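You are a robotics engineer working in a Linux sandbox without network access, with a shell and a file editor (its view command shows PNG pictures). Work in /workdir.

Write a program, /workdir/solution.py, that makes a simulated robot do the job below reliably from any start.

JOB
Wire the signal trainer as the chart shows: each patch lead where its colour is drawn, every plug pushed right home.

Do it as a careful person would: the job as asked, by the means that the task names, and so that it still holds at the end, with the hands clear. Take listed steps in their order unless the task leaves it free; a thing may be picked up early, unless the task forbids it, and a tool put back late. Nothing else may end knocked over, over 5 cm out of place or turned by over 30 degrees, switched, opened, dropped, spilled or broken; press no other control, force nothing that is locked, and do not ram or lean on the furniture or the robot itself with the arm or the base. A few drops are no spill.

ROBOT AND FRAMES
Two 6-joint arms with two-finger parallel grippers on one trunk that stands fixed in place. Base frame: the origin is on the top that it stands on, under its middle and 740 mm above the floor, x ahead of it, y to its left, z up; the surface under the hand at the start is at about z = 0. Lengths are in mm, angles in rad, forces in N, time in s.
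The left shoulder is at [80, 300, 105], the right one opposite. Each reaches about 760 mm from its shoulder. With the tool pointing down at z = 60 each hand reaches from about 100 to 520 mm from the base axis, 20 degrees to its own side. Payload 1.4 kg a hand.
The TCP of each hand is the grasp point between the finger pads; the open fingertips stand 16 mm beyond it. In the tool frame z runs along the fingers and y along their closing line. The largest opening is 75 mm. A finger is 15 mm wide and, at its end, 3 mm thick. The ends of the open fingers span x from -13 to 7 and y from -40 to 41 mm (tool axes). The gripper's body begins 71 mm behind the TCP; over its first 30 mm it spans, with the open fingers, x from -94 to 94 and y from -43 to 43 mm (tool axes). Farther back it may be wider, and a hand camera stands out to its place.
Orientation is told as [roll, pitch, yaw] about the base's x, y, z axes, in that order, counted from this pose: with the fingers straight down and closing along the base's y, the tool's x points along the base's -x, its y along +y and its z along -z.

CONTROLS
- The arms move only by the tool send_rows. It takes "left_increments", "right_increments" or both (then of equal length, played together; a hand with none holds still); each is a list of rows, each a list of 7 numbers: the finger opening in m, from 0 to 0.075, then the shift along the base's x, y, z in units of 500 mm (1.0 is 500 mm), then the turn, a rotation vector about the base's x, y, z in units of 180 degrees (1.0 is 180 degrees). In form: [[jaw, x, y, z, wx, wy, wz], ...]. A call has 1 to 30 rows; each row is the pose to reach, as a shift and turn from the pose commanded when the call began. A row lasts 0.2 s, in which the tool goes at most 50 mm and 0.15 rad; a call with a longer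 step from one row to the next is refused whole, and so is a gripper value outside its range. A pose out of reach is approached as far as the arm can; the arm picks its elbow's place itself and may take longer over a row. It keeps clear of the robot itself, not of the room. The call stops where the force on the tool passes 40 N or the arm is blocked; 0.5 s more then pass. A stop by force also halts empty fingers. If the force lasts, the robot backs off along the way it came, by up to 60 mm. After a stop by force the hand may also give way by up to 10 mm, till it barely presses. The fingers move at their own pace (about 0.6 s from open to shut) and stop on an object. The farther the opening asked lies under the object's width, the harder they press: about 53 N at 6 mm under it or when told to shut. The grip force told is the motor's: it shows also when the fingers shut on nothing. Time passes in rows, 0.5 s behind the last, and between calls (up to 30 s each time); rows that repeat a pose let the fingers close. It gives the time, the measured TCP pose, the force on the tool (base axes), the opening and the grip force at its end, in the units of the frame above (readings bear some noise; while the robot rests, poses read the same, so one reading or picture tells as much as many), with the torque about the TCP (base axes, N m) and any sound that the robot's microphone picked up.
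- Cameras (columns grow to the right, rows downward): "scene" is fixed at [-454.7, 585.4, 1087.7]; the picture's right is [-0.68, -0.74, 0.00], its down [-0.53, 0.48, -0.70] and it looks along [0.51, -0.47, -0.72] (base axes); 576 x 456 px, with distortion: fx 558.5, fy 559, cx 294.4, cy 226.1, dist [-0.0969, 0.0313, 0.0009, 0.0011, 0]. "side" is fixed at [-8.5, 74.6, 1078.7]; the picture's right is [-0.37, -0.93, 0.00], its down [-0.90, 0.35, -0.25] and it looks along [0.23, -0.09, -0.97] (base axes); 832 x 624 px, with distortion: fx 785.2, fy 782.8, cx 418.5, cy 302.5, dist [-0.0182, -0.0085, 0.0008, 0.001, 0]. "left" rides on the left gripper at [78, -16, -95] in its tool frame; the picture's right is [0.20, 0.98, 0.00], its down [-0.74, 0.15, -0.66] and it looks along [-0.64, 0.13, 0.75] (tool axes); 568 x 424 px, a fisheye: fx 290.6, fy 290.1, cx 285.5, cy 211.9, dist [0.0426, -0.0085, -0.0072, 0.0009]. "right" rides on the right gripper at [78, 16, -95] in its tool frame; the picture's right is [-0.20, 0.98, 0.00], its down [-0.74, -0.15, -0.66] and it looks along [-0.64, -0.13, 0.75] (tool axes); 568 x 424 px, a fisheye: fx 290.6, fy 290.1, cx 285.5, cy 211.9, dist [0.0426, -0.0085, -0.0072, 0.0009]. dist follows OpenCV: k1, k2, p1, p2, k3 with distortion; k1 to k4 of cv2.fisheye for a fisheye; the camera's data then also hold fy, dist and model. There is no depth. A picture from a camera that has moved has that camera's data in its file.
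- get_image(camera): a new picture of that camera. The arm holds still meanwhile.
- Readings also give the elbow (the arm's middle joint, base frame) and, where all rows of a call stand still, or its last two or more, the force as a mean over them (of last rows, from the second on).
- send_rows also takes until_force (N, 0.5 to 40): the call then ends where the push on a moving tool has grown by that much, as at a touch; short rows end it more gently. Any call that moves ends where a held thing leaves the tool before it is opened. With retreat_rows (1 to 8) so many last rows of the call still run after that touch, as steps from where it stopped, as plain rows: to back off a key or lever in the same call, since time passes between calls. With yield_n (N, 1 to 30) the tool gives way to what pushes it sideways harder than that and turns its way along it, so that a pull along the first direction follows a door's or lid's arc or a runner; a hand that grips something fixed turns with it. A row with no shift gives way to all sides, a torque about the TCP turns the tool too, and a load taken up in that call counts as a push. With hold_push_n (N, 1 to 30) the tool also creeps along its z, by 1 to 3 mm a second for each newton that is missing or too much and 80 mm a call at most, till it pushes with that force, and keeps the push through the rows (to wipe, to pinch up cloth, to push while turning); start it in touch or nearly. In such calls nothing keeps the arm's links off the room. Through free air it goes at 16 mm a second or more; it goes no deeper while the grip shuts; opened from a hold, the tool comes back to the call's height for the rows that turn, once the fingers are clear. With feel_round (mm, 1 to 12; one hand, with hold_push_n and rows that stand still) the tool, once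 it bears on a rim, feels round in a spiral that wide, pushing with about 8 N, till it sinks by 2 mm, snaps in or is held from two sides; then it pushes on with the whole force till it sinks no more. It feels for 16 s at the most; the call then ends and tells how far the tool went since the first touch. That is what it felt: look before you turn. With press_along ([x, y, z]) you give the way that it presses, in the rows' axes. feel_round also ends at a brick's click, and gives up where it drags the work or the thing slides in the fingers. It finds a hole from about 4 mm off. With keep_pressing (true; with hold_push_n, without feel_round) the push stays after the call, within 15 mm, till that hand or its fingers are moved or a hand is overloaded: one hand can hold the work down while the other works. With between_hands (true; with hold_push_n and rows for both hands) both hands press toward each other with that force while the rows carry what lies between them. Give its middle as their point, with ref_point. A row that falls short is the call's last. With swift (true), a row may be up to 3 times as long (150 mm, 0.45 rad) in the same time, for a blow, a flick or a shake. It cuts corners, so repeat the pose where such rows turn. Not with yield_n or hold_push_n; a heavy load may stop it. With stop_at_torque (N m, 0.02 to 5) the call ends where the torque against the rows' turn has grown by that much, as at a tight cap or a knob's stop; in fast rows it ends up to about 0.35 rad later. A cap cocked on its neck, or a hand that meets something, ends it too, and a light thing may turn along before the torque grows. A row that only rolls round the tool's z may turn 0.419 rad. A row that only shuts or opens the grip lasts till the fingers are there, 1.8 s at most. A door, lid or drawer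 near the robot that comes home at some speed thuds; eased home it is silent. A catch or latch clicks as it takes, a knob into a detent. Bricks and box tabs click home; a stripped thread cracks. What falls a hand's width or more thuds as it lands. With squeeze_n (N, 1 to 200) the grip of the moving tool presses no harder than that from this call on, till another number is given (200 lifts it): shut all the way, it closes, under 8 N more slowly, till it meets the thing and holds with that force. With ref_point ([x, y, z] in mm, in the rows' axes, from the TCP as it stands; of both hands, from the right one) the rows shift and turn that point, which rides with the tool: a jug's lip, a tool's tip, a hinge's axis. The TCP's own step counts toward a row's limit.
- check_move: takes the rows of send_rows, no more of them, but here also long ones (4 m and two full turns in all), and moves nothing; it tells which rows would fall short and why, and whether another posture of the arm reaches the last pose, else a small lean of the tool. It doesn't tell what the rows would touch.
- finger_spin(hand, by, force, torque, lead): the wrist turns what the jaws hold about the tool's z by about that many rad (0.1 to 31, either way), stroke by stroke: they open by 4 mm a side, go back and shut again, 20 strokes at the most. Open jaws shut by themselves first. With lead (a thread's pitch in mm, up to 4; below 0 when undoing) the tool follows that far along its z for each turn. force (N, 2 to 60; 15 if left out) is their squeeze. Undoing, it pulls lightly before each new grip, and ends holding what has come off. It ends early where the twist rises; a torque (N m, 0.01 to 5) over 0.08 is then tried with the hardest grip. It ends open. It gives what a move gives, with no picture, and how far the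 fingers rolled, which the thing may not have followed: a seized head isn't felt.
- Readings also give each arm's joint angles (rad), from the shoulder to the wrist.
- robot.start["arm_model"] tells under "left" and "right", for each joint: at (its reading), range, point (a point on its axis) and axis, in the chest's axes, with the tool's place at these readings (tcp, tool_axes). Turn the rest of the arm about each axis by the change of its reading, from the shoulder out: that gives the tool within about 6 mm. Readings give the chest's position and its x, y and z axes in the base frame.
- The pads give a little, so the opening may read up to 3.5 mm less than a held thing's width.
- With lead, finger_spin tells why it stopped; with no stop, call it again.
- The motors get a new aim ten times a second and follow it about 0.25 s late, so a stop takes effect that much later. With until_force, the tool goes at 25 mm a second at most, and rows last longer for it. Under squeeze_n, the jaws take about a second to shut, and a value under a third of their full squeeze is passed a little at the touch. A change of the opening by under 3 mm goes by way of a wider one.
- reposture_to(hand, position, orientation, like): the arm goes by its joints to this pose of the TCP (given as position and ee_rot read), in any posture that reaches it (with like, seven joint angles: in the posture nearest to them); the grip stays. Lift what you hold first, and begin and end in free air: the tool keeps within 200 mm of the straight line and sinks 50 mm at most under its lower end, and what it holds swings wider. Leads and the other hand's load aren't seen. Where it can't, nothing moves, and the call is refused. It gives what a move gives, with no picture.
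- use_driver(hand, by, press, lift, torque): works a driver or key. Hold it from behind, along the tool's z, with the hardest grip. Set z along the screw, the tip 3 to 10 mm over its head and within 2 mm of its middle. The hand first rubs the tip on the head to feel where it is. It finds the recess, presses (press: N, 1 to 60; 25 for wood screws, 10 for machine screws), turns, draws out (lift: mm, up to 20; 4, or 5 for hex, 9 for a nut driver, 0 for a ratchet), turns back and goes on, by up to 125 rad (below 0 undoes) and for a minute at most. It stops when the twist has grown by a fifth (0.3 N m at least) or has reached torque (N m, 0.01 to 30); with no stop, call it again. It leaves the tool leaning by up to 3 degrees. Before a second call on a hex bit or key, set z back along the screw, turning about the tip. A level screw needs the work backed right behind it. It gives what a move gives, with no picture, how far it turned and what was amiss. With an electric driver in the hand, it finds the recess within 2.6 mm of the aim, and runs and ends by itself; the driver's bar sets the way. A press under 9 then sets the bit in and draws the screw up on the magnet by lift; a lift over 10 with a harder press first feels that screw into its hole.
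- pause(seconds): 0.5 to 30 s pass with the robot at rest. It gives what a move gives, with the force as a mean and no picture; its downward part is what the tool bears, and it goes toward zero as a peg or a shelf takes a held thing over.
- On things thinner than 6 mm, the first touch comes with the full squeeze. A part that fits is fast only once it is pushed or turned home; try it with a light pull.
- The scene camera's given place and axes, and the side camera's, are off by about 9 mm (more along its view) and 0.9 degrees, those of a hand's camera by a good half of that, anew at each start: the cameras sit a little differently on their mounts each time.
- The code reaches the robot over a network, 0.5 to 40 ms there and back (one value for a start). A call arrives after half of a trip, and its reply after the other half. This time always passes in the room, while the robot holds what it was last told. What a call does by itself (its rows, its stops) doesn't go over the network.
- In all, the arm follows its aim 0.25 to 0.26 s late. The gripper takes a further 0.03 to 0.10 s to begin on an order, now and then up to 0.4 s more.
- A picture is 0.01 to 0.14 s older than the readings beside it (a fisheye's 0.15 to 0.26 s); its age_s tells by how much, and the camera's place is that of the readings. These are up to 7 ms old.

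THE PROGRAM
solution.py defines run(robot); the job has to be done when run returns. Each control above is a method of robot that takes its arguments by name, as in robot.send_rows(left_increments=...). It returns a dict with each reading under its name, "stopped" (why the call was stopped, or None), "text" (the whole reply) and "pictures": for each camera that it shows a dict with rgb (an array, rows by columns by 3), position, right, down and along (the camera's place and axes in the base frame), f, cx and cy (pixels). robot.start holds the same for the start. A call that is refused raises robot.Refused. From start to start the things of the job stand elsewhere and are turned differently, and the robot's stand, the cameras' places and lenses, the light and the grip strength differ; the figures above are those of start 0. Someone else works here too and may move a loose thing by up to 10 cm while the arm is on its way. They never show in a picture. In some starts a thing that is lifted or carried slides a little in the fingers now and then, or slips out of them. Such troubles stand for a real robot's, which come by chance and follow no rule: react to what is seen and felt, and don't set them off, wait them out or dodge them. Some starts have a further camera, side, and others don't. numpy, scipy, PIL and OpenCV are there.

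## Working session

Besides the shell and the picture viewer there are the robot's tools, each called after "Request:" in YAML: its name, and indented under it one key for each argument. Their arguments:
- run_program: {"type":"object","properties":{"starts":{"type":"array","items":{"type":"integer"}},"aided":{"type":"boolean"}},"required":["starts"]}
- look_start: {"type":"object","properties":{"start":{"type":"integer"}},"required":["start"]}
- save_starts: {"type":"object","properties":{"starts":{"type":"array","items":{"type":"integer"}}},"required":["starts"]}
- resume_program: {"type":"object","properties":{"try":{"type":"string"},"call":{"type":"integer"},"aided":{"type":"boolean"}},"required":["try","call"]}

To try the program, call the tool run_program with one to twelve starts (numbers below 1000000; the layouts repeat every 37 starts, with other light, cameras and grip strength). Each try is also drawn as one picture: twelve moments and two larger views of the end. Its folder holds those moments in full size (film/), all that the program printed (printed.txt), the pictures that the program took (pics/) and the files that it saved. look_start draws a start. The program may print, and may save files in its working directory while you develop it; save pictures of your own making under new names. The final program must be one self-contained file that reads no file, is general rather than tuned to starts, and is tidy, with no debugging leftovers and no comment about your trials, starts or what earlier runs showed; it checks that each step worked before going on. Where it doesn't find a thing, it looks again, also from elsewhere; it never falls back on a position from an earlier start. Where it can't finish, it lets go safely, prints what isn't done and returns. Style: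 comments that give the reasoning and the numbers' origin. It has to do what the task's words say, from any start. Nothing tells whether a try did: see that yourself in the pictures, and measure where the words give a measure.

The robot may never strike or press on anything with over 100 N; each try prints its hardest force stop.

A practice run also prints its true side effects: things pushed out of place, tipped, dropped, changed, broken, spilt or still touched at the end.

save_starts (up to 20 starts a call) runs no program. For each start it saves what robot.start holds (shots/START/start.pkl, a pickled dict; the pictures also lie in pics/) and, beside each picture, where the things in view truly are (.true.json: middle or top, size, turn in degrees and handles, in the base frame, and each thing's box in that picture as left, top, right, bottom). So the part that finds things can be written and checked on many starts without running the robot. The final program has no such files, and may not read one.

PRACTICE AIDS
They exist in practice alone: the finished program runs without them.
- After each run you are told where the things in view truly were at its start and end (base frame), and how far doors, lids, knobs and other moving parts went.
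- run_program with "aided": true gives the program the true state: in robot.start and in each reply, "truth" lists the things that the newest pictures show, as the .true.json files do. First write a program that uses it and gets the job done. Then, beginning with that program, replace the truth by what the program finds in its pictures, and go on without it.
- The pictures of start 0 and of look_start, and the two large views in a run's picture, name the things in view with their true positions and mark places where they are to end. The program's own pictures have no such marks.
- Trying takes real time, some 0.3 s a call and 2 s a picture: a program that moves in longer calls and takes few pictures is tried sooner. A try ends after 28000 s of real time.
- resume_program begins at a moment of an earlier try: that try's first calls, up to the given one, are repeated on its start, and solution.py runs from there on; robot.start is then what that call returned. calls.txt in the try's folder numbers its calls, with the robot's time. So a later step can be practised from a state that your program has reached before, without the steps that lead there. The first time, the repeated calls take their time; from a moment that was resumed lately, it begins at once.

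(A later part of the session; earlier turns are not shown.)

```bash
cd /workdir; cat src/c_panel.py src/d_plug.py
```

```text
# ---------------------------------------------------------------- the trainer's panel

# The trainer's frame stands on the table under the middle of the controller's row of sockets,
# x toward the chart, y to the left. Its sizes were measured with the calibrated hand cameras.
TOP = 51.
CASE = np.array([[-129., -143.5, 0.], [38.5, 143.5, TOP]])
SOCKETS = np.array([[0, 122.5 - 35 * i, TOP] for i in range(8)]
                   + [[-66.9, y, TOP] for y in (114, 76, 19, -19, -76, -114)])
LABELS = ['24 V', 'IN 1', 'IN 2', 'OUT 1', 'OUT 2', 'OUT 3', 'COM 1', 'COM 2',
          'MOTOR +', 'MOTOR -', 'SENSOR +', 'SENSOR -', 'LAMP +', 'LAMP -']
KNOBS = np.array([[-100., 95.], [-100., 0.], [-100., -95.]])    # motor, sensor and lamp, 25 mm high
COLLARS = 'rggyyykkrkrkrk'
COLLAR_RADIUS = 7.1
# How a collar darkens the white panel, as a direction in log RGB.
COLLAR_TINTS = {'r': (.13, .7, .7), 'g': (.72, .36, .6), 'y': (.02, .2, .98), 'k': (.58, .58, .58)}


def collar_maps(plan, step):
    """For each collar colour, how much each spot of a plan view looks like such a socket."""
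    plan = np.log(plan.astype(np.float32) + 12)
    n = int(13 / step) + 1
    x, y = np.mgrid[-n:n + 1, -n:n + 1] * step
    r, contrast = np.hypot(x, y), []
    for k in range(6):
        sector = np.cos(np.arctan2(y, x) - k * np.pi / 3) > .8
        inner, outer = sector & (r > 2.9) & (r < 6.7), sector & (r > 9.3) & (r < 12.5)
        contrast.append(cv2.filter2D(plan, -1, outer / outer.sum() - inner / inner.sum()))
    contrast = np.array(contrast)
    all_round = np.clip(np.sort(contrast[..., 2], 0)[:3].mean(0) / .45, 0, 1)
    tint = unit(np.median(contrast, 0))
    return {k: (all_round * np.clip(1 - norm(tint - v) / .55, 0, 1)).astype(np.float32)
            for k, v in COLLAR_TINTS.items()}


def search_panel(view, area, step, yaws):
    """Best (score, x, y, yaw) of the socket pattern within area = (x0, x1, y0, y1)."""
    spots = grid(*area, step, TOP)
    maps = {k: cv2.dilate(m, np.ones((int(6 / step),) * 2))
            for k, m in collar_maps(sample(view.rgb, view.project(spots)), step).items()}
    best = (0., 0., 0., 0.)
    for yaw in yaws:
        shifts = np.round(SOCKETS @ turn(2, yaw).T / step).astype(int)
        total = sum(np.roll(maps[k], -s[:2], (0, 1)) for s, k in zip(shifts, COLLARS))
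        i = np.unravel_index(cv2.blur(total, (3, 3)).argmax(), total.shape)
        best = max(best, (total[i], *spots[i][:2], yaw))
    return best


def resect(view, points, pixels, scale, shift=25., twist=.08, guess=None):
    """The view moved so that the points fall on the pixels; errors over `scale` px count less."""
    def moved(x):
        return view.at(view.t + x[:3] * shift, exp_rot(x[3:] * twist) @ view.R)

    def misfit(x):
        e = moved(x).project(points) - pixels
        size = norm(e)[:, None] / scale + 1e-9
        return np.r_[(e * np.sqrt(np.log1p(size * size)) / size).ravel() * 2 / scale, x]
    guess = guess or view
    return moved(least_squares(misfit, np.r_[(guess.t - view.t) / shift, log_rot(guess.R @ view.R.T) / twist]).x)


def collar_centres(view, span):
    """Pixels of the collars whose rims are found within `span` mm of where `view` expects them."""
    out = heading(np.arange(32) * np.pi / 16)
    radii = COLLAR_RADIUS + np.arange(-span - 1, span + 1.01, .25)
    blue = sample(view.rgb[..., 2].astype(np.float32),
                  view.project(SOCKETS[:, None, None] + out[:, None] * radii[:, None]))
    slope = 4 * ndimage.gaussian_filter1d(np.log(blue + 40), 1.6, order=1, mode='nearest')[..., 4:-4]
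    peak = slope.argmax(2)
    inner = np.clip(peak, 1, slope.shape[2] - 2)
    a, b, c = (np.take_along_axis(slope, (inner + j)[..., None], 2)[..., 0] for j in (-1, 0, 1))
    rim = radii[4:-4][inner] + .25 * np.clip(.5 * (a - c) / (a - 2 * b + c - 1e-9), -1, 1) - COLLAR_RADIUS
    model, found = out + UP, {}
    for i, seen in enumerate((peak == inner) & (b > .1)):
        weight = seen * 1.
        for scale in (1.5, 1, .6, .4, .3):
            x = np.linalg.lstsq(np.vstack([model * weight[:, None], UP]), np.r_[rim[i] * weight, 0], rcond=None)[0]
            weight = seen / (1 + ((rim[i] - model @ x) / scale) ** 2)
        if (seen & (abs(rim[i] - model @ x) < .4)).sum() >= 20 and abs(x[2]) < .9:
            found[i] = view.project(SOCKETS[i] + x * [1, 1, 0])
    return found


def find_collars(view, reach):
    """Socket numbers and pixels, from a view (in the trainer's frame) up to `reach` mm off."""
    score, x, y, yaw = search_panel(view, (-100 - reach, 30 + reach, -150 - reach, 150 + reach), 1.,
                                    np.arange(-8, 8.1, 2) * DEG)
    if score < 2:
        return {}
    view = view.within(vec(x, y, 0), turn(2, yaw))
    spots = grid(-95, 30, -150, 150, 1., TOP)
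    maps, found = collar_maps(sample(view.rgb, view.project(spots)), 1.), {}
    for i, k in enumerate(COLLARS):
        near = maps[k] * (norm(spots - SOCKETS[i]) < 12)
        if near.max() > .25:
            found[i] = view.project(spots[near > .9 * near.max()].mean(0))
    for scale, span in ((4., 3), (.7, 2)):
        if len(found) >= 4:
            view = resect(view, SOCKETS[list(found)], np.array(list(found.values())), scale)
            found = collar_centres(view, span)
    return {i: uv for i, uv in found.items() if norm(view.project(SOCKETS[i]) - uv) < 1.}


class Print:
    """The panel's lettering as the cameras saw it while bare: a landmark once plugs hide the collars."""
    STEP, HALF = .5, 18                 # mm per pixel; pixels from a patch's middle to its edge

    def __init__(self, views):
        self.spots = grid(CASE[0, 0] - 15, CASE[1, 0] + 15, CASE[0, 1] - 15, CASE[1, 1] + 15, self.STEP, TOP)
        self.ink = np.ma.median(np.ma.stack([self.plan(view) for view in views]), 0).filled(0).astype(np.float32)
        flat = ((norm(self.spots[..., None, :2] - KNOBS).min(-1) > 24)
                & (box_distance(self.spots * [1, 1, .5], *CASE) < -9))
        corners = cv2.goodFeaturesToTrack(self.ink, 110, .02, 15, mask=flat.astype(np.uint8), blockSize=15)
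        self.marks = corners[:, 0, ::-1].astype(int)

    def plan(self, view):
        uv = view.project(self.spots)
        shade = np.log(sample(view.rgb.min(-1).astype(np.float32), uv) + 25)
        seen = (sample(view.sight, uv) > .9).astype(np.float32)
        return np.ma.array(smooth(shade, .8) - smooth(shade * seen, 10) / (smooth(seen, 10) + 1e-6), mask=seen == 0)

    def matches(self, view, reach):
        """Points of the print, and the pixels at which they show within `reach` mm of the expected."""
        plan, points, pixels = self.plan(view).filled(0).astype(np.float32), [], []
        a, b = self.HALF, self.HALF + int(reach / self.STEP)
        for i, j in self.marks:
            window = plan[i - b:i + b + 1, j - b:j + b + 1]
            score = cv2.matchTemplate(window, self.ink[i - a:i + a + 1, j - a:j + a + 1], cv2.TM_CCOEFF_NORMED)
            u, v = np.unravel_index(score.argmax(), score.shape)
            if score[u, v] > .75 and 0 < min(u, v) and max(u, v) < len(score) - 1:
                low, high = score[[u - 1, u], [v, v - 1]], score[[u + 1, u], [v, v + 1]]
                peak = [u, v] + .5 * (low - high) / (low + high - 2 * score[u, v] - 1e-9)
                points.append(self.spots[i, j])
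                pixels.append(view.project(self.spots[i, j] + vec(*(peak - b + a) * self.STEP, 0)))
        return np.array(points), np.array(pixels)

    def register(self, view):
        """A view (in the trainer's frame) moved to where it truly was, or None if too little shows."""
        moved = view
        for reach, scale in ((12, 2.), (3, .5)):
            points, pixels = self.matches(moved, reach)
            if len(points) < 6:
                return None
            moved = resect(view, points, pixels, scale, 4., .015, moved)
        return moved if (norm(moved.project(points) - pixels) < 1).sum() >= 6 else None


# ---------------------------------------------------------------- seeing plugs

# A plug's frame lies in the middle of its square body, x toward the pin's tip.
HALF_BODY = np.array([13., 6., 6.])
ROUNDING = 1.5
TIP = 30.
# Shares of red, green and blue under white balance, and how far from them a pixel may lie.
HUES = {'red': ((.66, .18, .16), .36), 'yellow': ((.485, .40, .115), .26),
        'blue': ((.175, .29, .535), .22), 'green': ((.215, .49, .295), .16),
        'white': ((.333, .333, .333), .055), 'black': ((.333, .333, .333), .15)}
TABLE_HUE = np.array([.30, .366, .334])


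def smooth(image, sigma):
    return cv2.GaussianBlur(image, (0, 0), sigma)


def ramp(x, zero, one):
    return np.clip((x - zero) / (one - zero), 0, 1)


def colour_layers(view, colour):
    """Layers: how well a pixel fits a lead's colour, then its shade and two hue measures."""
    rgb = smooth(view.rgb.astype(np.float32), .6) / view.arm.white.astype(np.float32) + 1.5
    hue, shade = rgb / rgb.sum(-1, keepdims=True), np.log(rgb.mean(-1))
    centre, reach = HUES[colour]
    fits = ramp(norm(hue - centre), reach, .3 * reach)
    if colour in ('white', 'black'):
        # Shade is judged against the table nearby, which evens out shadows and exposure.
        table = (norm(hue - TABLE_HUE) < .022)[::4, ::4].astype(np.float32)
        usual = (shade[::4, ::4] * table).sum() / table.sum() if table.sum() > 200 else np.percentile(shade, 85) - .5
        level = (smooth(shade[::4, ::4] * table, 5) + .02 * usual) / (smooth(table, 5) + .02)
        above = shade - cv2.resize(level, shade.shape[::-1])
        if colour == 'white':
            fits = fits * ramp(above, -.25, .2)
        else:                           # a deep shadow is as dark as the plug, but it is still green
            grey = ramp(hue[..., 1], TABLE_HUE[1], 1 / 3)
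            fits = fits * ramp(above, 0, -.4) * ramp(grey - .55 * above, .6, 1.05)
    return np.dstack([fits, shade / .4, (hue[..., 1] - hue[..., 0]) / .066,
                      (hue[..., 1] - hue[..., 2]) / .1]).astype(np.float32)


class Clutter:
    """Tells for points of the floor how plainly a lead covers them in every one of some views."""

    def __init__(self, views, floor):
        colours = list(HUES)[:4] if floor else HUES     # the panel itself is white and black
        self.floor = floor
        self.maps = [(view, np.max([colour_layers(view, c)[..., 0] for c in colours], 0) * view.sight) for view in views]

    def __call__(self, points):
        points = points * [1, 1, 0] + (self.floor + 6) * UP
        return np.min([ramp(sample(covered, view.project(points)), .3, .7) for view, covered in self.maps], 0)


def plug_axes(x):
    """x: middle (3), bearing of the pin, its dip, roll about it."""
    return turn(2, x[..., 3]) @ turn(1, x[..., 4]) @ turn(0, x[..., 5])


def plug_fit(view, layers, middle, axes, blur, shows=lambda points: 1.):
    """(support, length) of the outlines of plugs at many poses: support / length is 1 at best.

    The outline of the body and the sleeve behind it must part the lead's colour from other
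    colours; the bare pin must differ from what lies beside it and beyond its tip. Only what
    `shows` past the fingers counts.
    """
    ray = unit(middle - view.t)[:, None]
    edges = inv(axes)
    across = np.cross(ray, edges)
    seen, across = norm(across), unit(across)
    corner = (np.sign(across @ axes) * (1 - np.eye(3)) * (HALF_BODY - ROUNDING)) @ edges + ROUNDING * across
    which = [0] * 5 + [1, 1, 2, 2]
    along = edges[:, which] * np.array([-10, -5, 0, 5, 10, -3.3, 3.3, -3.3, 3.3])[:, None]
    axis, side = edges[:, :1], across[:, :1]
    along = np.concatenate([along, axis * np.array([-16., -19.5, -25.])[:, None]], 1)
    rim = np.concatenate([corner[:, which], side * np.array([3.7, 2.8, 1.8])[:, None]], 1)
    out = across[:, which + [0] * 3]
    depth = np.minimum(blur, np.r_[[9.] * 9, 3.7, 2.8, 1.8])[:, None]
    points = middle[:, None] + np.array([[along + s * (rim + d * out) for s in (1, -1)] for d in (-depth, blur)])
    inside, outside = sample(layers, view.project(points))[..., 0]
    weight = seen[:, which + [0] * 3] * np.r_[[5.] * 9, 3, 3, 3] * shows(points[0]) * np.ones_like(inside)
    support, length = ((inside - outside) * weight).sum((0, 2)), weight.sum((0, 2))

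    onward = np.cross(side, ray)
    pin = axis * np.array([19., 22.5, 26., TIP - 1])[:, None]
    pin[:, 3:] -= onward * (blur - .6)
    beyond = axis * (TIP - 1) + onward * (blur + 1)
    points = np.concatenate([pin - .7 * side, pin + .7 * side, pin - (2.5 + blur) * side,
                             pin + (2.5 + blur) * side, beyond], 1)
    f = sample(layers, view.project(middle[:, None] + points))[..., 1:]
    f, beyond = f[:, :16].reshape(-1, 4, 4, 3), f[:, 16]

    def differs(a, b):
        return np.tanh(norm(a - b))
    stands_out = (np.minimum(differs(f[:, :2], f[:, 2:3]), differs(f[:, :2], f[:, 3:])).mean(1)
                  * ramp(norm(f[:, :2, :, 1:]).mean(1), 2., 1.))
    ends = np.minimum(differs(beyond, f[:, 2, 3]), differs(beyond, f[:, 3, 3]))
    # Seen from behind, the body hides the pin's root, or all of it.
    clear = (np.array([19., 22.5, 26., TIP - 1]) - HALF_BODY[0]) * seen[:, :1] - 6 * (ray * axis).sum(-1)
    weight = np.array([6., 6., 6., 12.]) * ramp(clear, 0, 1.5) * shows(middle[:, None] + pin)
    return support + (stands_out * weight).sum(1) - ends * weight[:, 3], length + weight.sum(1)


def reversed_by(view, layers, middle, axis):
    """0 to 1: how much more plainly a cable runs on from the plug's tip than from its rear."""
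    ray = unit(middle - view.t)
    side = unit(np.cross(ray, axis))
    angle = np.arange(-60, 61, 10)[:, None, None] * DEG
    along, across = (np.cos(a) * np.cross(side, ray) + np.sin(a) * side for a in (angle, angle + np.pi / 2))
    line = TIP * axis + along * np.array([4., 8, 12, 16])[:, None]
    on, left, right = (sample(layers, view.project(middle + np.array([line + d * across, -line - d * across])))[..., 0]
                       for d in (0, 4, -4))
    tip, rear = (on - np.maximum(left, right)).mean(-1).max(-1)
    return np.clip(tip - rear, 0, 1)


def optimise(score, x, spread, rounds=14, size=240):
    """Cross-entropy search; score(population, blur) is asked with ever sharper outlines."""
    random = np.random.default_rng(0)
    shape = np.diag(spread)
    for blur in np.geomspace(2.5, .7, rounds):
        population = x + random.standard_normal((size, len(x))) @ shape
        best = population[np.argsort(-score(population, blur))[:size // 8]]
        cov = .7 * (best - x).T @ (best - x) / len(best) + .3 * shape.T @ shape
        x, shape = best.mean(0), np.linalg.cholesky(cov + 1e-12 * np.eye(len(x))).T
    return x


def resting_height(x):
    """Height of a plug's middle over the surface on which its body or its pin rests."""
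    down = plug_axes(x)[..., 2, :]
    return np.maximum(abs(down) @ (HALF_BODY - ROUNDING) + ROUNDING, 2 - (TIP - 1) * down[..., 0])


def fit_plug(sights, x, floor, freedom):
    """Refines a plug's pose x in (view, layers) pairs; returns it and its worst fit in them.

    With `freedom` near 0 the plug lies flat at the height `floor`; at 1 its cable may have
    tipped it up, rolled it or lifted it off.
    """
    def fits(population, blur):
        return np.array([plug_fit(v, layers, population[:, :3], plug_axes(population), blur)
                         for v, layers in sights])

    def score(population, blur):
        support, length = np.swapaxes(fits(population, blur), 0, 1)
        lifted = population[:, 2] - floor - resting_height(population)
        return ((support - .3 * length).sum(0) - 4 * np.log1p((lifted / 2) ** 2) - 3 * np.minimum(lifted + 2, 0) ** 2
                - 2 * ((population[:, 4:] / freedom / [.3, .45]) ** 2).sum(1))
    best = optimise(score, x, [2.5, 2.5, 1 + 2 * freedom, .2, .2 * freedom, .3 * freedom], rounds=16)
    support, length = fits(best[None], 1.5)[..., 0].T
    backward = np.mean([reversed_by(*sight, best[:3], plug_axes(best)[:, 0]) for sight in sights])
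    return best, (support / length).min() - .35 * backward


def plug_candidates(view, layers, middles):
    """The few poses, at these middles and of any heading, that best fit a flat plug."""
    i, angle = combos(np.arange(len(middles)), np.arange(24) * np.pi / 12)
    poses = np.c_[middles[i], angle, np.zeros((len(i), 2))]
    fits = np.concatenate([np.divide(*plug_fit(view, layers, part[:, :3], plug_axes(part), 2.5))
                           for part in np.array_split(poses, len(poses) // 4000 + 1)])
    chosen = []
    while len(chosen) < 8 and fits.max() > .25:
        chosen.append(poses[fits.argmax()])
        fits[(norm(poses[:, :3] - chosen[-1][:3]) < 14) & (np.cos(angle - chosen[-1][3]) > 0)] = 0
    return chosen
```

```bash
cd /workdir; cat src/e_bench.py src/f_chart.py
```

```text
# ---------------------------------------------------------------- what the hands must keep clear of

CHART_LEAN, CHART_HALF_WIDTH, CHART_HEIGHT = 30 * DEG, 212., 270.
PAD = np.array([1., 0., 11.])       # middle of the fingertips' pads, in the tool frame
PIN = TIP - HALF_BODY[0]
GRIP_BACK = 5.                      # gripped so far behind its middle, a plug ends well between the pads


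def held_plug(grip):
    """Middle and axes, in the tool frame, of a plug held at grip = (x, y, z, slant)."""
    return grip[..., :3], turn(1, grip[..., 3] - np.pi / 2)


def held_tip(grip):
    middle, axes = held_plug(grip)
    return middle + TIP * axes[..., 0]


def turned(grip, slant):
    """The grips after turning to these slants; the plug turns about a point 10 mm behind its middle."""
    return np.c_[grip[:3] + 10 * vec(np.sin(slant) - np.sin(grip[3]), 0, np.cos(slant) - np.cos(grip[3])), slant]


def finger_rear(z):
    return np.interp(-z, [-16, 35, 58], [-5, -48, -96])


def finger_shape(opening):
    """One finger as measured from pictures: (level, front and rear, inner and outer face, xyz)."""
    z = np.linspace(16, -58, 11)[:, None]
    up = (16 - z) / 74
    x = np.c_[7 + 0 * z, finger_rear(z)]
    return np.stack([vec(x, opening / 2, z), vec(x, opening / 2 + 3 + np.c_[24 * up ** 1.5, 10 * up], z)], 2)


def past_fingers(eye, points, opening):
    """1 for points (tool frame) that the hand's camera sees past the nearer finger, 0 for others."""
    part = np.maximum((np.sign(eye[1]) * opening / 2 - points[..., 1]) / (eye[1] - points[..., 1]), 0)
    x, _, z = np.moveaxis(points + part[..., None] * (eye - points), -1, 0)
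    return ramp(np.maximum(x - 7, z - 16), -1, 1)


def hand_spheres(opening, camera):
    """The hand as spheres (x, y, z, radius); their margin grows with the distance from the fingertips."""
    spheres = []
    for front, rear in finger_shape(opening)[:, :, 1]:
        ring, radius = [front, rear, rear * [1, -1, 1], front * [1, -1, 1], front], (16 - front[2]) / 12
        for a, b in zip(ring, ring[1:]):
            spheres += [(*point, radius) for point in np.linspace(a, b, int(norm(b - a) / (7 + 2 * radius)) + 2)[1:]]
    spheres += [(x, y, z, 14) for x in (-88, -44, 0) for y in (-38, 0, 38) for z in (-72, -95)]
    spheres += [(-44, 0, -130, 40), (*camera + [4, 0, -5], 21)]
    spheres += [(x, camera[1] * x / 80, -101, 12) for x in (25, 45, 65)]
    return np.array(spheres)


def tip_drop(R, opening):
    """How far the lowest corner of the fingertips lies under the TCP."""
    return -(R[..., 2, :] @ vec(*combos([-5, 7], [-3 - opening / 2, 3 + opening / 2], 16)).T).min(-1)


def open_sight(view, margin=7):
    """1 where a hand camera's picture shows the room, 0 where it shows the hand or the lens's rim."""
    lens, hidden = view.at(*view.arm.camera()), np.zeros(view.rgb.shape[:2], np.uint8)
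    for side in (1, -1):
        uv = lens.project(finger_shape(view.width) * [1, side, 1])
        for level in range(len(uv) - 1):
            cv2.fillConvexPoly(hidden, cv2.convexHull(uv[level:level + 2].reshape(-1, 2).astype(np.int32)), 1)
    rail = lens.project(vec(7, np.linspace(-70, 70, 9), -65))
    cv2.fillPoly(hidden, [np.vstack([rail, rail[::-1] + [0, 300]]).astype(np.int32)], 1)
    hidden[norm(np.indices(hidden.shape).T - view.centre[::-1]).T > 1.07 * view.focal[0]] = 1
    return 1 - cv2.dilate(hidden, np.ones((2 * margin + 1,) * 2)).astype(np.float32)


def box_distance(points, low, high):
    over = np.maximum(low - points, points - high)
    return norm(np.maximum(over, 0)) + np.minimum(over.max(-1), 0)


def post_distance(points, xy, radius, top):
    return np.maximum(norm(points[..., :2] - xy) - radius, points[..., 2] - top)


class Tether:
    """The cable of a held plug, wound about the fingers as about a drum.

    It leaves them on the side away from the pin (`way`) and runs to `anchor`: the seated other
    plug if `fixed`, else where the rest of the lead lies.
    """
    LENGTH, DRUM = 320., 38.

    def __init__(self, arm, q, way, anchor, fixed):
        self.kin, self.anchor, self.fixed = arm.kin, anchor, fixed
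        self.exit = np.pi * (way < 0)
        self.bearing = 0.
        wound = self.along(q[None])[1][0]
        self.bearing = wrap(wound) + q[0] - q[5] + self.exit

    def along(self, q):
        """The anchor's bearing, the winding and the spare length at postures (last axis but one)."""
        p, R = self.kin.forward(q)
        to = self.anchor - p - R @ [-25, 0, -25]
        bearings = np.unwrap(np.insert(bearing(to), 0, self.bearing, -1))[..., 1:]
        wound = bearings - (q[..., 0] - q[..., 5]) - self.exit
        flat = norm(to[..., :2]) + self.DRUM * np.maximum(abs(wound) - 70 * DEG, 0)
        # The bends behind the two plugs take about 45 mm.
        return bearings, wound, self.LENGTH - 45 - np.hypot(flat, to[..., 2]) * self.fixed

    def after(self, q):
        moved = copy.copy(self)
        moved.bearing = self.along(q)[0][-1]
        return moved

    def cost(self, q):
        _, wound, spare = self.along(q)
        return (np.maximum(abs(wound) / (130 * DEG) - 1, 0) ** 2 * 3 + np.maximum(1 - spare / 80, 0) ** 2 * 5).max(-1)


Grasp = collections.namedtuple('Grasp', 'cost p R grip opening')


class Bench:
    """Where the trainer, the chart and the table's edges are, and which sockets are filled."""

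    def __init__(self, arms):
        self.arms = arms
        self.t, self.yaw = np.zeros(3), 0.
        self.chart = None               # foot of the chart's face: (middle, yaw)
        self.edges = []                 # walls may stand at the table's edges
        self.seated = {}
        self.random, self.restless = np.random.default_rng(0), 0.

    def whim(self, n):
        """Random surcharges, so that what has failed is not tried the same way again."""
        return self.restless * self.random.random(n)

    @property
    def R(self):
        return turn(2, self.yaw)

    def local(self, points):
        return (points - self.t) @ self.R

    def world(self, points):
        return points @ self.R.T + self.t

    def clearance(self, points, floor=0.):
        """Distance of points from everything above the `floor`, which is the table or the panel."""
        local = self.local(points)
        gaps = [post_distance(points, (0, 0), 55, 2000)]        # the pole of the cameras
        gaps += [box_distance(local, *CASE)] * (floor < TOP)
        gaps += [post_distance(local, xy, 12, TOP + 25) for xy in KNOBS]
        gaps += [post_distance(local, SOCKETS[i, :2], 8, TOP + 38) for i in self.seated]
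        for arm in self.arms:
            gaps += [post_distance(points, arm.kin.base[:2], 50, 150),
                     box_distance(points - arm.kin.base, [-38, -102, -20], [38, 102, 15])]
        if self.chart is None:          # until it is found, it may stand anywhere behind the trainer
            behind, half_width = local - [55, 0, 0], 330
        else:
            behind, half_width = (points - self.chart[0]) @ turn(2, self.chart[1]), CHART_HALF_WIDTH
        gaps += [behind @ [-np.cos(CHART_LEAN), 0, np.sin(CHART_LEAN)]]
        gaps[-1] = np.maximum.reduce([gaps[-1], abs(behind[..., 1]) - half_width, behind[..., 2] - CHART_HEIGHT])
        gaps += [edge[2] - local[..., :2] @ edge[:2] for edge in self.edges]
        return np.minimum.reduce(gaps)

    def shown(self, eye, points):
        """Whether points lie in the open, with nothing known between them and the eye."""
        way = points[:, None] + np.arange(0, 130, 8)[:, None] * unit(eye - points)[:, None]
        return (self.clearance(way).min(1) > 1) & (unit(eye - points)[:, 2] > .45)

    def room(self, arm, q, opening, floor=None, grip=None):
        """Least clearance of the hand, and of a plug held at `grip`, at motor angles q.

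        The fingertips may touch the `floor`, if one is given.
        """
        spheres = hand_spheres(opening, arm.mount.t)
        if grip is not None:
            spheres = np.vstack([spheres, np.r_[held_tip(grip), 3], np.r_[(held_tip(grip) + grip[:3]) / 2, 7]])
        q = q + arm.bend(q)
        (p, R), joints = arm.kin.forward(q), arm.kin.joints(q)
        points = p[..., None, :] + spheres[:, :3] @ inv(R)
        # The motor of the wrist's second joint stands out from the wrist centre.
        motor = apply(turn(2, q[..., 0]) @ turn(1, arm.kin.plane(q)[1]), [70, 0, 0])[..., None, :]
        points = np.concatenate([points, joints[..., 3:, :], joints[..., 3:, :] + motor], -2)
        radii = np.r_[spheres[:, 3], 42, 45]
        height = points[..., 2] + (0 if floor is None else np.r_[ramp(spheres[:, 2], -30, 0) * 20, 0, 0] - floor)
        shoulder, upper = joints[..., :1, :], joints[..., 1:2, :] - joints[..., :1, :]
        along = np.clip(((points - shoulder) * upper).sum(-1) / (upper * upper).sum(-1), 0, 1)
        own_arm = norm(points - shoulder - along[..., None] * upper) - 45
        return (np.minimum.reduce([self.clearance(points, floor or 0), height, own_arm]) - radii).min(-1)

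    def cost(self, arm, q, opening, wanted=10., floor=None, tether=None):
        """Price of passing through the postures q (last axis but one): infinite if impossible."""
        margin = arm.kin.margin(q).min(-1)
        cost = np.full(margin.shape, np.inf)
        possible = margin > .035
        if possible.any():
            room = self.room(arm, q[possible], opening, floor).min(-1)
            cost[possible] = np.where(room < 0, np.inf, 2 * ramp(room, wanted, 0) ** 2
                                      + ramp(margin[possible], .2, .035) ** 2)
        return cost + (tether.cost(q) if tether else 0)

    # ------------------------------------------------------------ choosing poses

    def viewpoints(self, arm, target, distances, lowest, tilts=(-40, -25, -10, 5, 15)):
        """Postures in which the target shows just ahead of the fingers, and their prices."""
        side, tilt, distance = combos(bearing(arm.kin.base - target) + np.arange(-100, 101, 20) * DEG,
                                      np.array(tilts) * DEG, distances)
        R = tool_axes(side, tilt)
        p = target - apply(R, arm.mount.t + distance[:, None] * unit(vec(-.35, -arm.mount.t[1] / 200, 1)))
        q = arm.solve(p, R)
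        cost = self.cost(arm, q[:, None], arm.jaw, wanted=40) + np.where(p[:, 2] < lowest, np.inf, 0)
        return q, cost + ramp(-tilt, -.2, .7) ** 2

    def grasps(self, arm, plug, opening):
        """Ways to take a plug, cheapest first.

        The slant is the pin's angle from the fingers' direction toward the camera side. The
        hand leans over the plug's cable end if it can, so that little turning is left to do.
        """
        pose, wide = plug.pose, opening > 24
        way, lean, roll, skew = combos([1, -1], np.r_[-30:10:10, 10:41:5] * DEG, np.arange(-20, 21, 10) * DEG,
                                       np.array([-30, -15, 0, 15, 30] if wide else [0]) * DEG)
        R = turn(2, pose[3] + skew) @ turn(0, roll) @ tool_axes((way < 0) * np.pi, way * lean)
        # The fingertips go down to the floor, unless the plug hangs well above it.
        spot = pose[:3] - GRIP_BACK * plug_axes(pose)[:, 0]
        height = max(plug.floor, spot[2] - 13) + tip_drop(R, 12)
        p = spot - R[:, :, 0] - R[:, :, 2] * ((spot[2] - R[:, 2, 0] - height) / R[:, 2, 2])[:, None]
        grip = np.c_[apply(inv(R), pose[:3] - p) * [1, 0, 1], way * (np.pi / 2 - pose[4] - lean)]
        q = arm.solve(p[:, None] + np.array([0, 30])[:, None] * UP, R[:, None])
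        tips = vec(*combos([-5, 1, 7], np.outer([-1, 1], np.linspace(10, opening / 2 + 4, 4)), 13))
        cost = (self.cost(arm, q, opening, floor=plug.floor) + 25 * plug.clutter(p[:, None] + tips @ inv(R)).mean(1)
                + ramp(abs(grip[:, 3]), 55 * DEG, 110 * DEG) * 4 + (roll / (13 * DEG)) ** 2
                + (skew / (16 * DEG)) ** 2 + 1.5 * (not wide) + self.whim(len(p)))
        cost[lean > np.where(way > 0, 31, 41) * DEG] = np.inf       # the fingers' sloping edge limits this
        return [Grasp(cost[i], p[i], R[i], grip[i], opening) for i in np.argsort(cost) if cost[i] < np.inf]

    def pivots(self, arm, grip, goal, near, tether):
        """Ways to turn a held plug to the slant `goal` against a wall of the trainer.

        The pin's tip creeps up the wall while the hand swings up and in: first till the plug is
        nearly upright, then tilting. Returns (price, direction of the push, p, R, grips) along it.
        """
        walls = ([(x, s * CASE[1, 1], -s * np.pi / 2) for s in (1, -1) for x in np.linspace(-112, 22, 6)]
                 + [(CASE[0, 0], y, 0.) for y in np.linspace(-126, 126, 9)])
        wall, skew, dip = combos(np.arange(len(walls)), np.array([-20, 0, 20]) * DEG, np.array([35, 42, 50]) * DEG)
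        x, y, push = np.array(walls)[wall].T
        spot, push = self.world(vec(x, y, 0)), push + self.yaw + skew
        way, part = 1 if grip[3] > goal else -1, np.linspace(0, 1, 9)
        last = way * 10 * DEG - goal
        first = way * np.minimum(np.pi / 2 - dip - way * grip[3], way * last)
        R = tool_axes(push[:, None] + (way < 0) * np.pi, first[:, None] + ramp(part, .35, 1) * (last - first[:, None]))
        grips = turned(grip, grip[3] + part * (goal - grip[3]))
        p = (spot - 2 * heading(push))[:, None] + (TOP - 22 + 9 * part)[:, None] * UP - apply(R, held_tip(grips))
        cost = (self.cost(arm, arm.solve(p[:, ::2], R[:, ::2]), 12, wanted=6, tether=tether) + norm(spot - near) / 120
                + abs(skew) * 2 + ramp(dip, 50 * DEG, 35 * DEG) ** 2 + self.whim(len(p)))
        return [(cost[i], heading(push[i]), p[i], R[i], grips) for i in np.argsort(cost)[:8] if cost[i] < np.inf]

    def drags(self, arm, start, end, floor):
        """Ways to drag a plug between two places under the shut fingertips, as (price, p, R)."""
        side, tilt, roll = combos(bearing(arm.kin.base - start) + np.arange(-120, 121, 20) * DEG,
                                  np.arange(-45, 31, 15) * DEG, np.arange(-20, 21, 20) * DEG)
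        R = tool_axes(side, tilt) @ turn(0, roll)
        lowest = vec(1 - 6 * ramp(abs(tilt), 0, .2) * np.sign(tilt), 0, 16)
        p = start - apply(R, lowest)
        q = arm.solve(p[:, None] + np.array([25 * UP, -6 * UP, end - start - 6 * UP]), R[:, None])
        cost = self.cost(arm, q, 0, 8, floor) + (tilt / .5) ** 2 + (roll / .35) ** 2 + self.whim(len(p))
        return [(cost[i], p[i], R[i]) for i in np.argsort(cost) if cost[i] < np.inf]

    def insertions(self, arm, socket, slants, tether=None):
        """Ways to hold a plug upright over a socket, as (price, camera side, slant), cheapest first."""
        hole = self.world(SOCKETS[socket])
        side, slant = combos(bearing(arm.kin.base - hole) + np.arange(-120, 121, 10) * DEG, slants)
        R = tool_axes(side, -slant)
        p = hole - R @ PAD + TIP * UP
        q = arm.solve(p[:, None] + np.array([-PIN + 4, 25])[:, None] * UP, R[:, None])
        cost = (self.cost(arm, q, 18, 15., tether=tether) + ((slant - 21 * DEG) / (12 * DEG)) ** 2
                + .1 * q[:, 0, 5] ** 2 + self.whim(len(p)))
        return [(cost[i], side[i], slant[i]) for i in np.argsort(cost) if cost[i] < np.inf]


def panel_white(views):
    """A camera's colour cast, from the brighter half of the white panel (views in its frame)."""
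    spots = grid(-110, 25, -130, 130, 5., TOP)
    paper = np.concatenate([sample(v.rgb, v.project(spots)) for v in views]).reshape(-1, 3).astype(float)
    paper = np.median(paper[paper.sum(1) >= np.median(paper.sum(1))], 0) + 1
    return paper / paper.mean()


def find_edges(views):
    """Straight ends of the table's green top near the trainer, as (nx, ny, offset) in its frame."""
    spots = grid(-480, 421, -520, 521, 5.)
    table, seen = np.zeros((2,) + spots.shape[:2], bool)
    for view in views:
        rgb = smooth(sample(view.rgb, view.project(spots)) / panel_white([view]), .7)
        shows = rgb.min(-1) > 0
        green = norm(rgb / (rgb.sum(-1, keepdims=True) + 1e-9) - TABLE_HUE) < .025
        table |= ndimage.binary_opening(green, np.ones((7, 7)))
        seen |= shows
    edges = []
    for side in (0, np.pi / 2, -np.pi / 2) if table.sum() > 2000 else ():
        normals = heading(side + np.arange(-15, 15.1, .5) * DEG)
        reach = np.sort(spots[table] @ normals.T, 0)
        i = reach[-150:].var(0).argmin()        # the true edge has most of the table right along it
        beyond = spots @ normals[i] - reach[-60, i]
        if (seen & (beyond > 20) & (beyond < 30)).sum() > 200:
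            edges.append((*normals[i, :2], reach[-60, i]))
    return edges


# ---------------------------------------------------------------- the chart

# The chart draws the panel 1.165 times its size, with the controller's row 227 mm up its face.
DOTS = SOCKETS[:, :2] * 1.165 + [227, 0]
# The chart's inks, as parts of the paper's brightness.
INKS = {'red': (.9, .25, .25), 'yellow': (1.1, .9, .27), 'blue': (.27, .45, .9),
        'green': (.23, .58, .33), 'white': (1.1, 1.1, 1.1), 'black': (.24, .24, .25)}


def on_chart(pose, spots):
    """Base-frame points of spots (up the face, to the left) for poses (x, y, yaw) of its foot."""
    face = vec(spots[..., 0] * np.sin(CHART_LEAN), spots[..., 1], spots[..., 0] * np.cos(CHART_LEAN))
    points = face.reshape(-1, 3) @ inv(turn(2, pose[..., 2])) + (pose * [1, 1, 0])[..., None, :]
    return points.reshape(pose.shape[:-1] + face.shape)


def circle(radius, n):
    return radius * heading((np.arange(n) + .5) * 2 * np.pi / n)[:, :2]


def find_chart(bench, views):
    """Pose of the chart's foot, from the pattern of its dots, and the mean contrast of these."""
    inks = [np.dstack([smooth(np.log(v.rgb.min(-1) + np.float32(10)), .8), v.sight]) for v in views]
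    spots = DOTS[:, None] + np.vstack([circle(5.5, 4), circle(12.5, 6)])

    def score(poses, blur=None):
        points, total, count = on_chart(poses, spots), 0., 0.
        for view, ink in zip(views, inks):
            values = sample(ink, view.project(points))
            seen = values[..., 1].min(-1) > .9
            paper = np.sort(values[..., 4:, 0])[..., 2]
            total += seen * np.clip(paper - values[..., :4, 0].max(-1), 0, .6)
            count += seen
        return (total / (count + .5)).mean(-1)
    x, y, yaw = combos(np.arange(40, 240, 5.), np.arange(-160, 161, 5.), np.arange(-16, 17, 4) * DEG)
    poses = bench.world(vec(x, y, 0)) + vec(0, 0, bench.yaw + yaw)
    pose = optimise(score, poses[score(poses).argmax()], [5, 5, 4 * DEG], rounds=8)
    return pose, score(pose[None])[0]


def read_chart(pose, views):
    """{colour: (socket, socket)} as drawn, or None unless every lead is plain to read."""
    step, corner = 1.5, np.array([120., -180.])
    points = on_chart(pose, grid(corner[0], 255, corner[1], 180, step)[..., :2])
    sheets = []
    for view in views:
        uv = view.project(points)
        sheet, seen = sample(view.rgb.astype(np.float32), uv), sample(view.sight, uv) > .9
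        paper = smooth(cv2.morphologyEx(smooth(sheet, 1), cv2.MORPH_CLOSE, np.ones((19, 19))), 3)
        sheets.append(np.ma.array(sheet / (paper + 1), mask=np.dstack([~seen] * 3)))
    sheet = np.ma.median(np.ma.stack(sheets), 0).filled(9).astype(np.float32)

    def colours(spots):
        return sample(sheet, ((spots - corner) / step)[..., ::-1])

    def match(spots, ink):
        return ramp(norm(colours(spots) - ink), .5, .2).mean(-1)
    if colours(DOTS[:, None] + circle(6, 6)).max() > 2:     # a dot shows in no view
        return None
    lines = DOTS[:, None, None] + np.linspace(.2, .8, 13)[:, None] * (DOTS - DOTS[:, None])[:, :, None]
    wiring = {}
    for colour, ink in INKS.items():
        # A plug fills its dot to the middle, where a free socket is drawn with a dark hole.
        dots = np.minimum(match(DOTS[:, None] + circle(1, 3), ink), match(DOTS[:, None] + circle(4.5, 6), ink))
        pairs = np.triu(np.minimum.outer(dots, dots) * (1 + match(lines, ink)), 1)
        second, best = np.argsort(pairs, None)[-2:]
        if pairs.flat[best] < .6 or pairs.flat[second] > .75 * pairs.flat[best]:
            return None
        wiring[colour] = tuple(int(i) for i in np.unravel_index(best, pairs.shape))
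    return wiring if len({i for pair in wiring.values() for i in pair}) == 2 * len(wiring) else None
```

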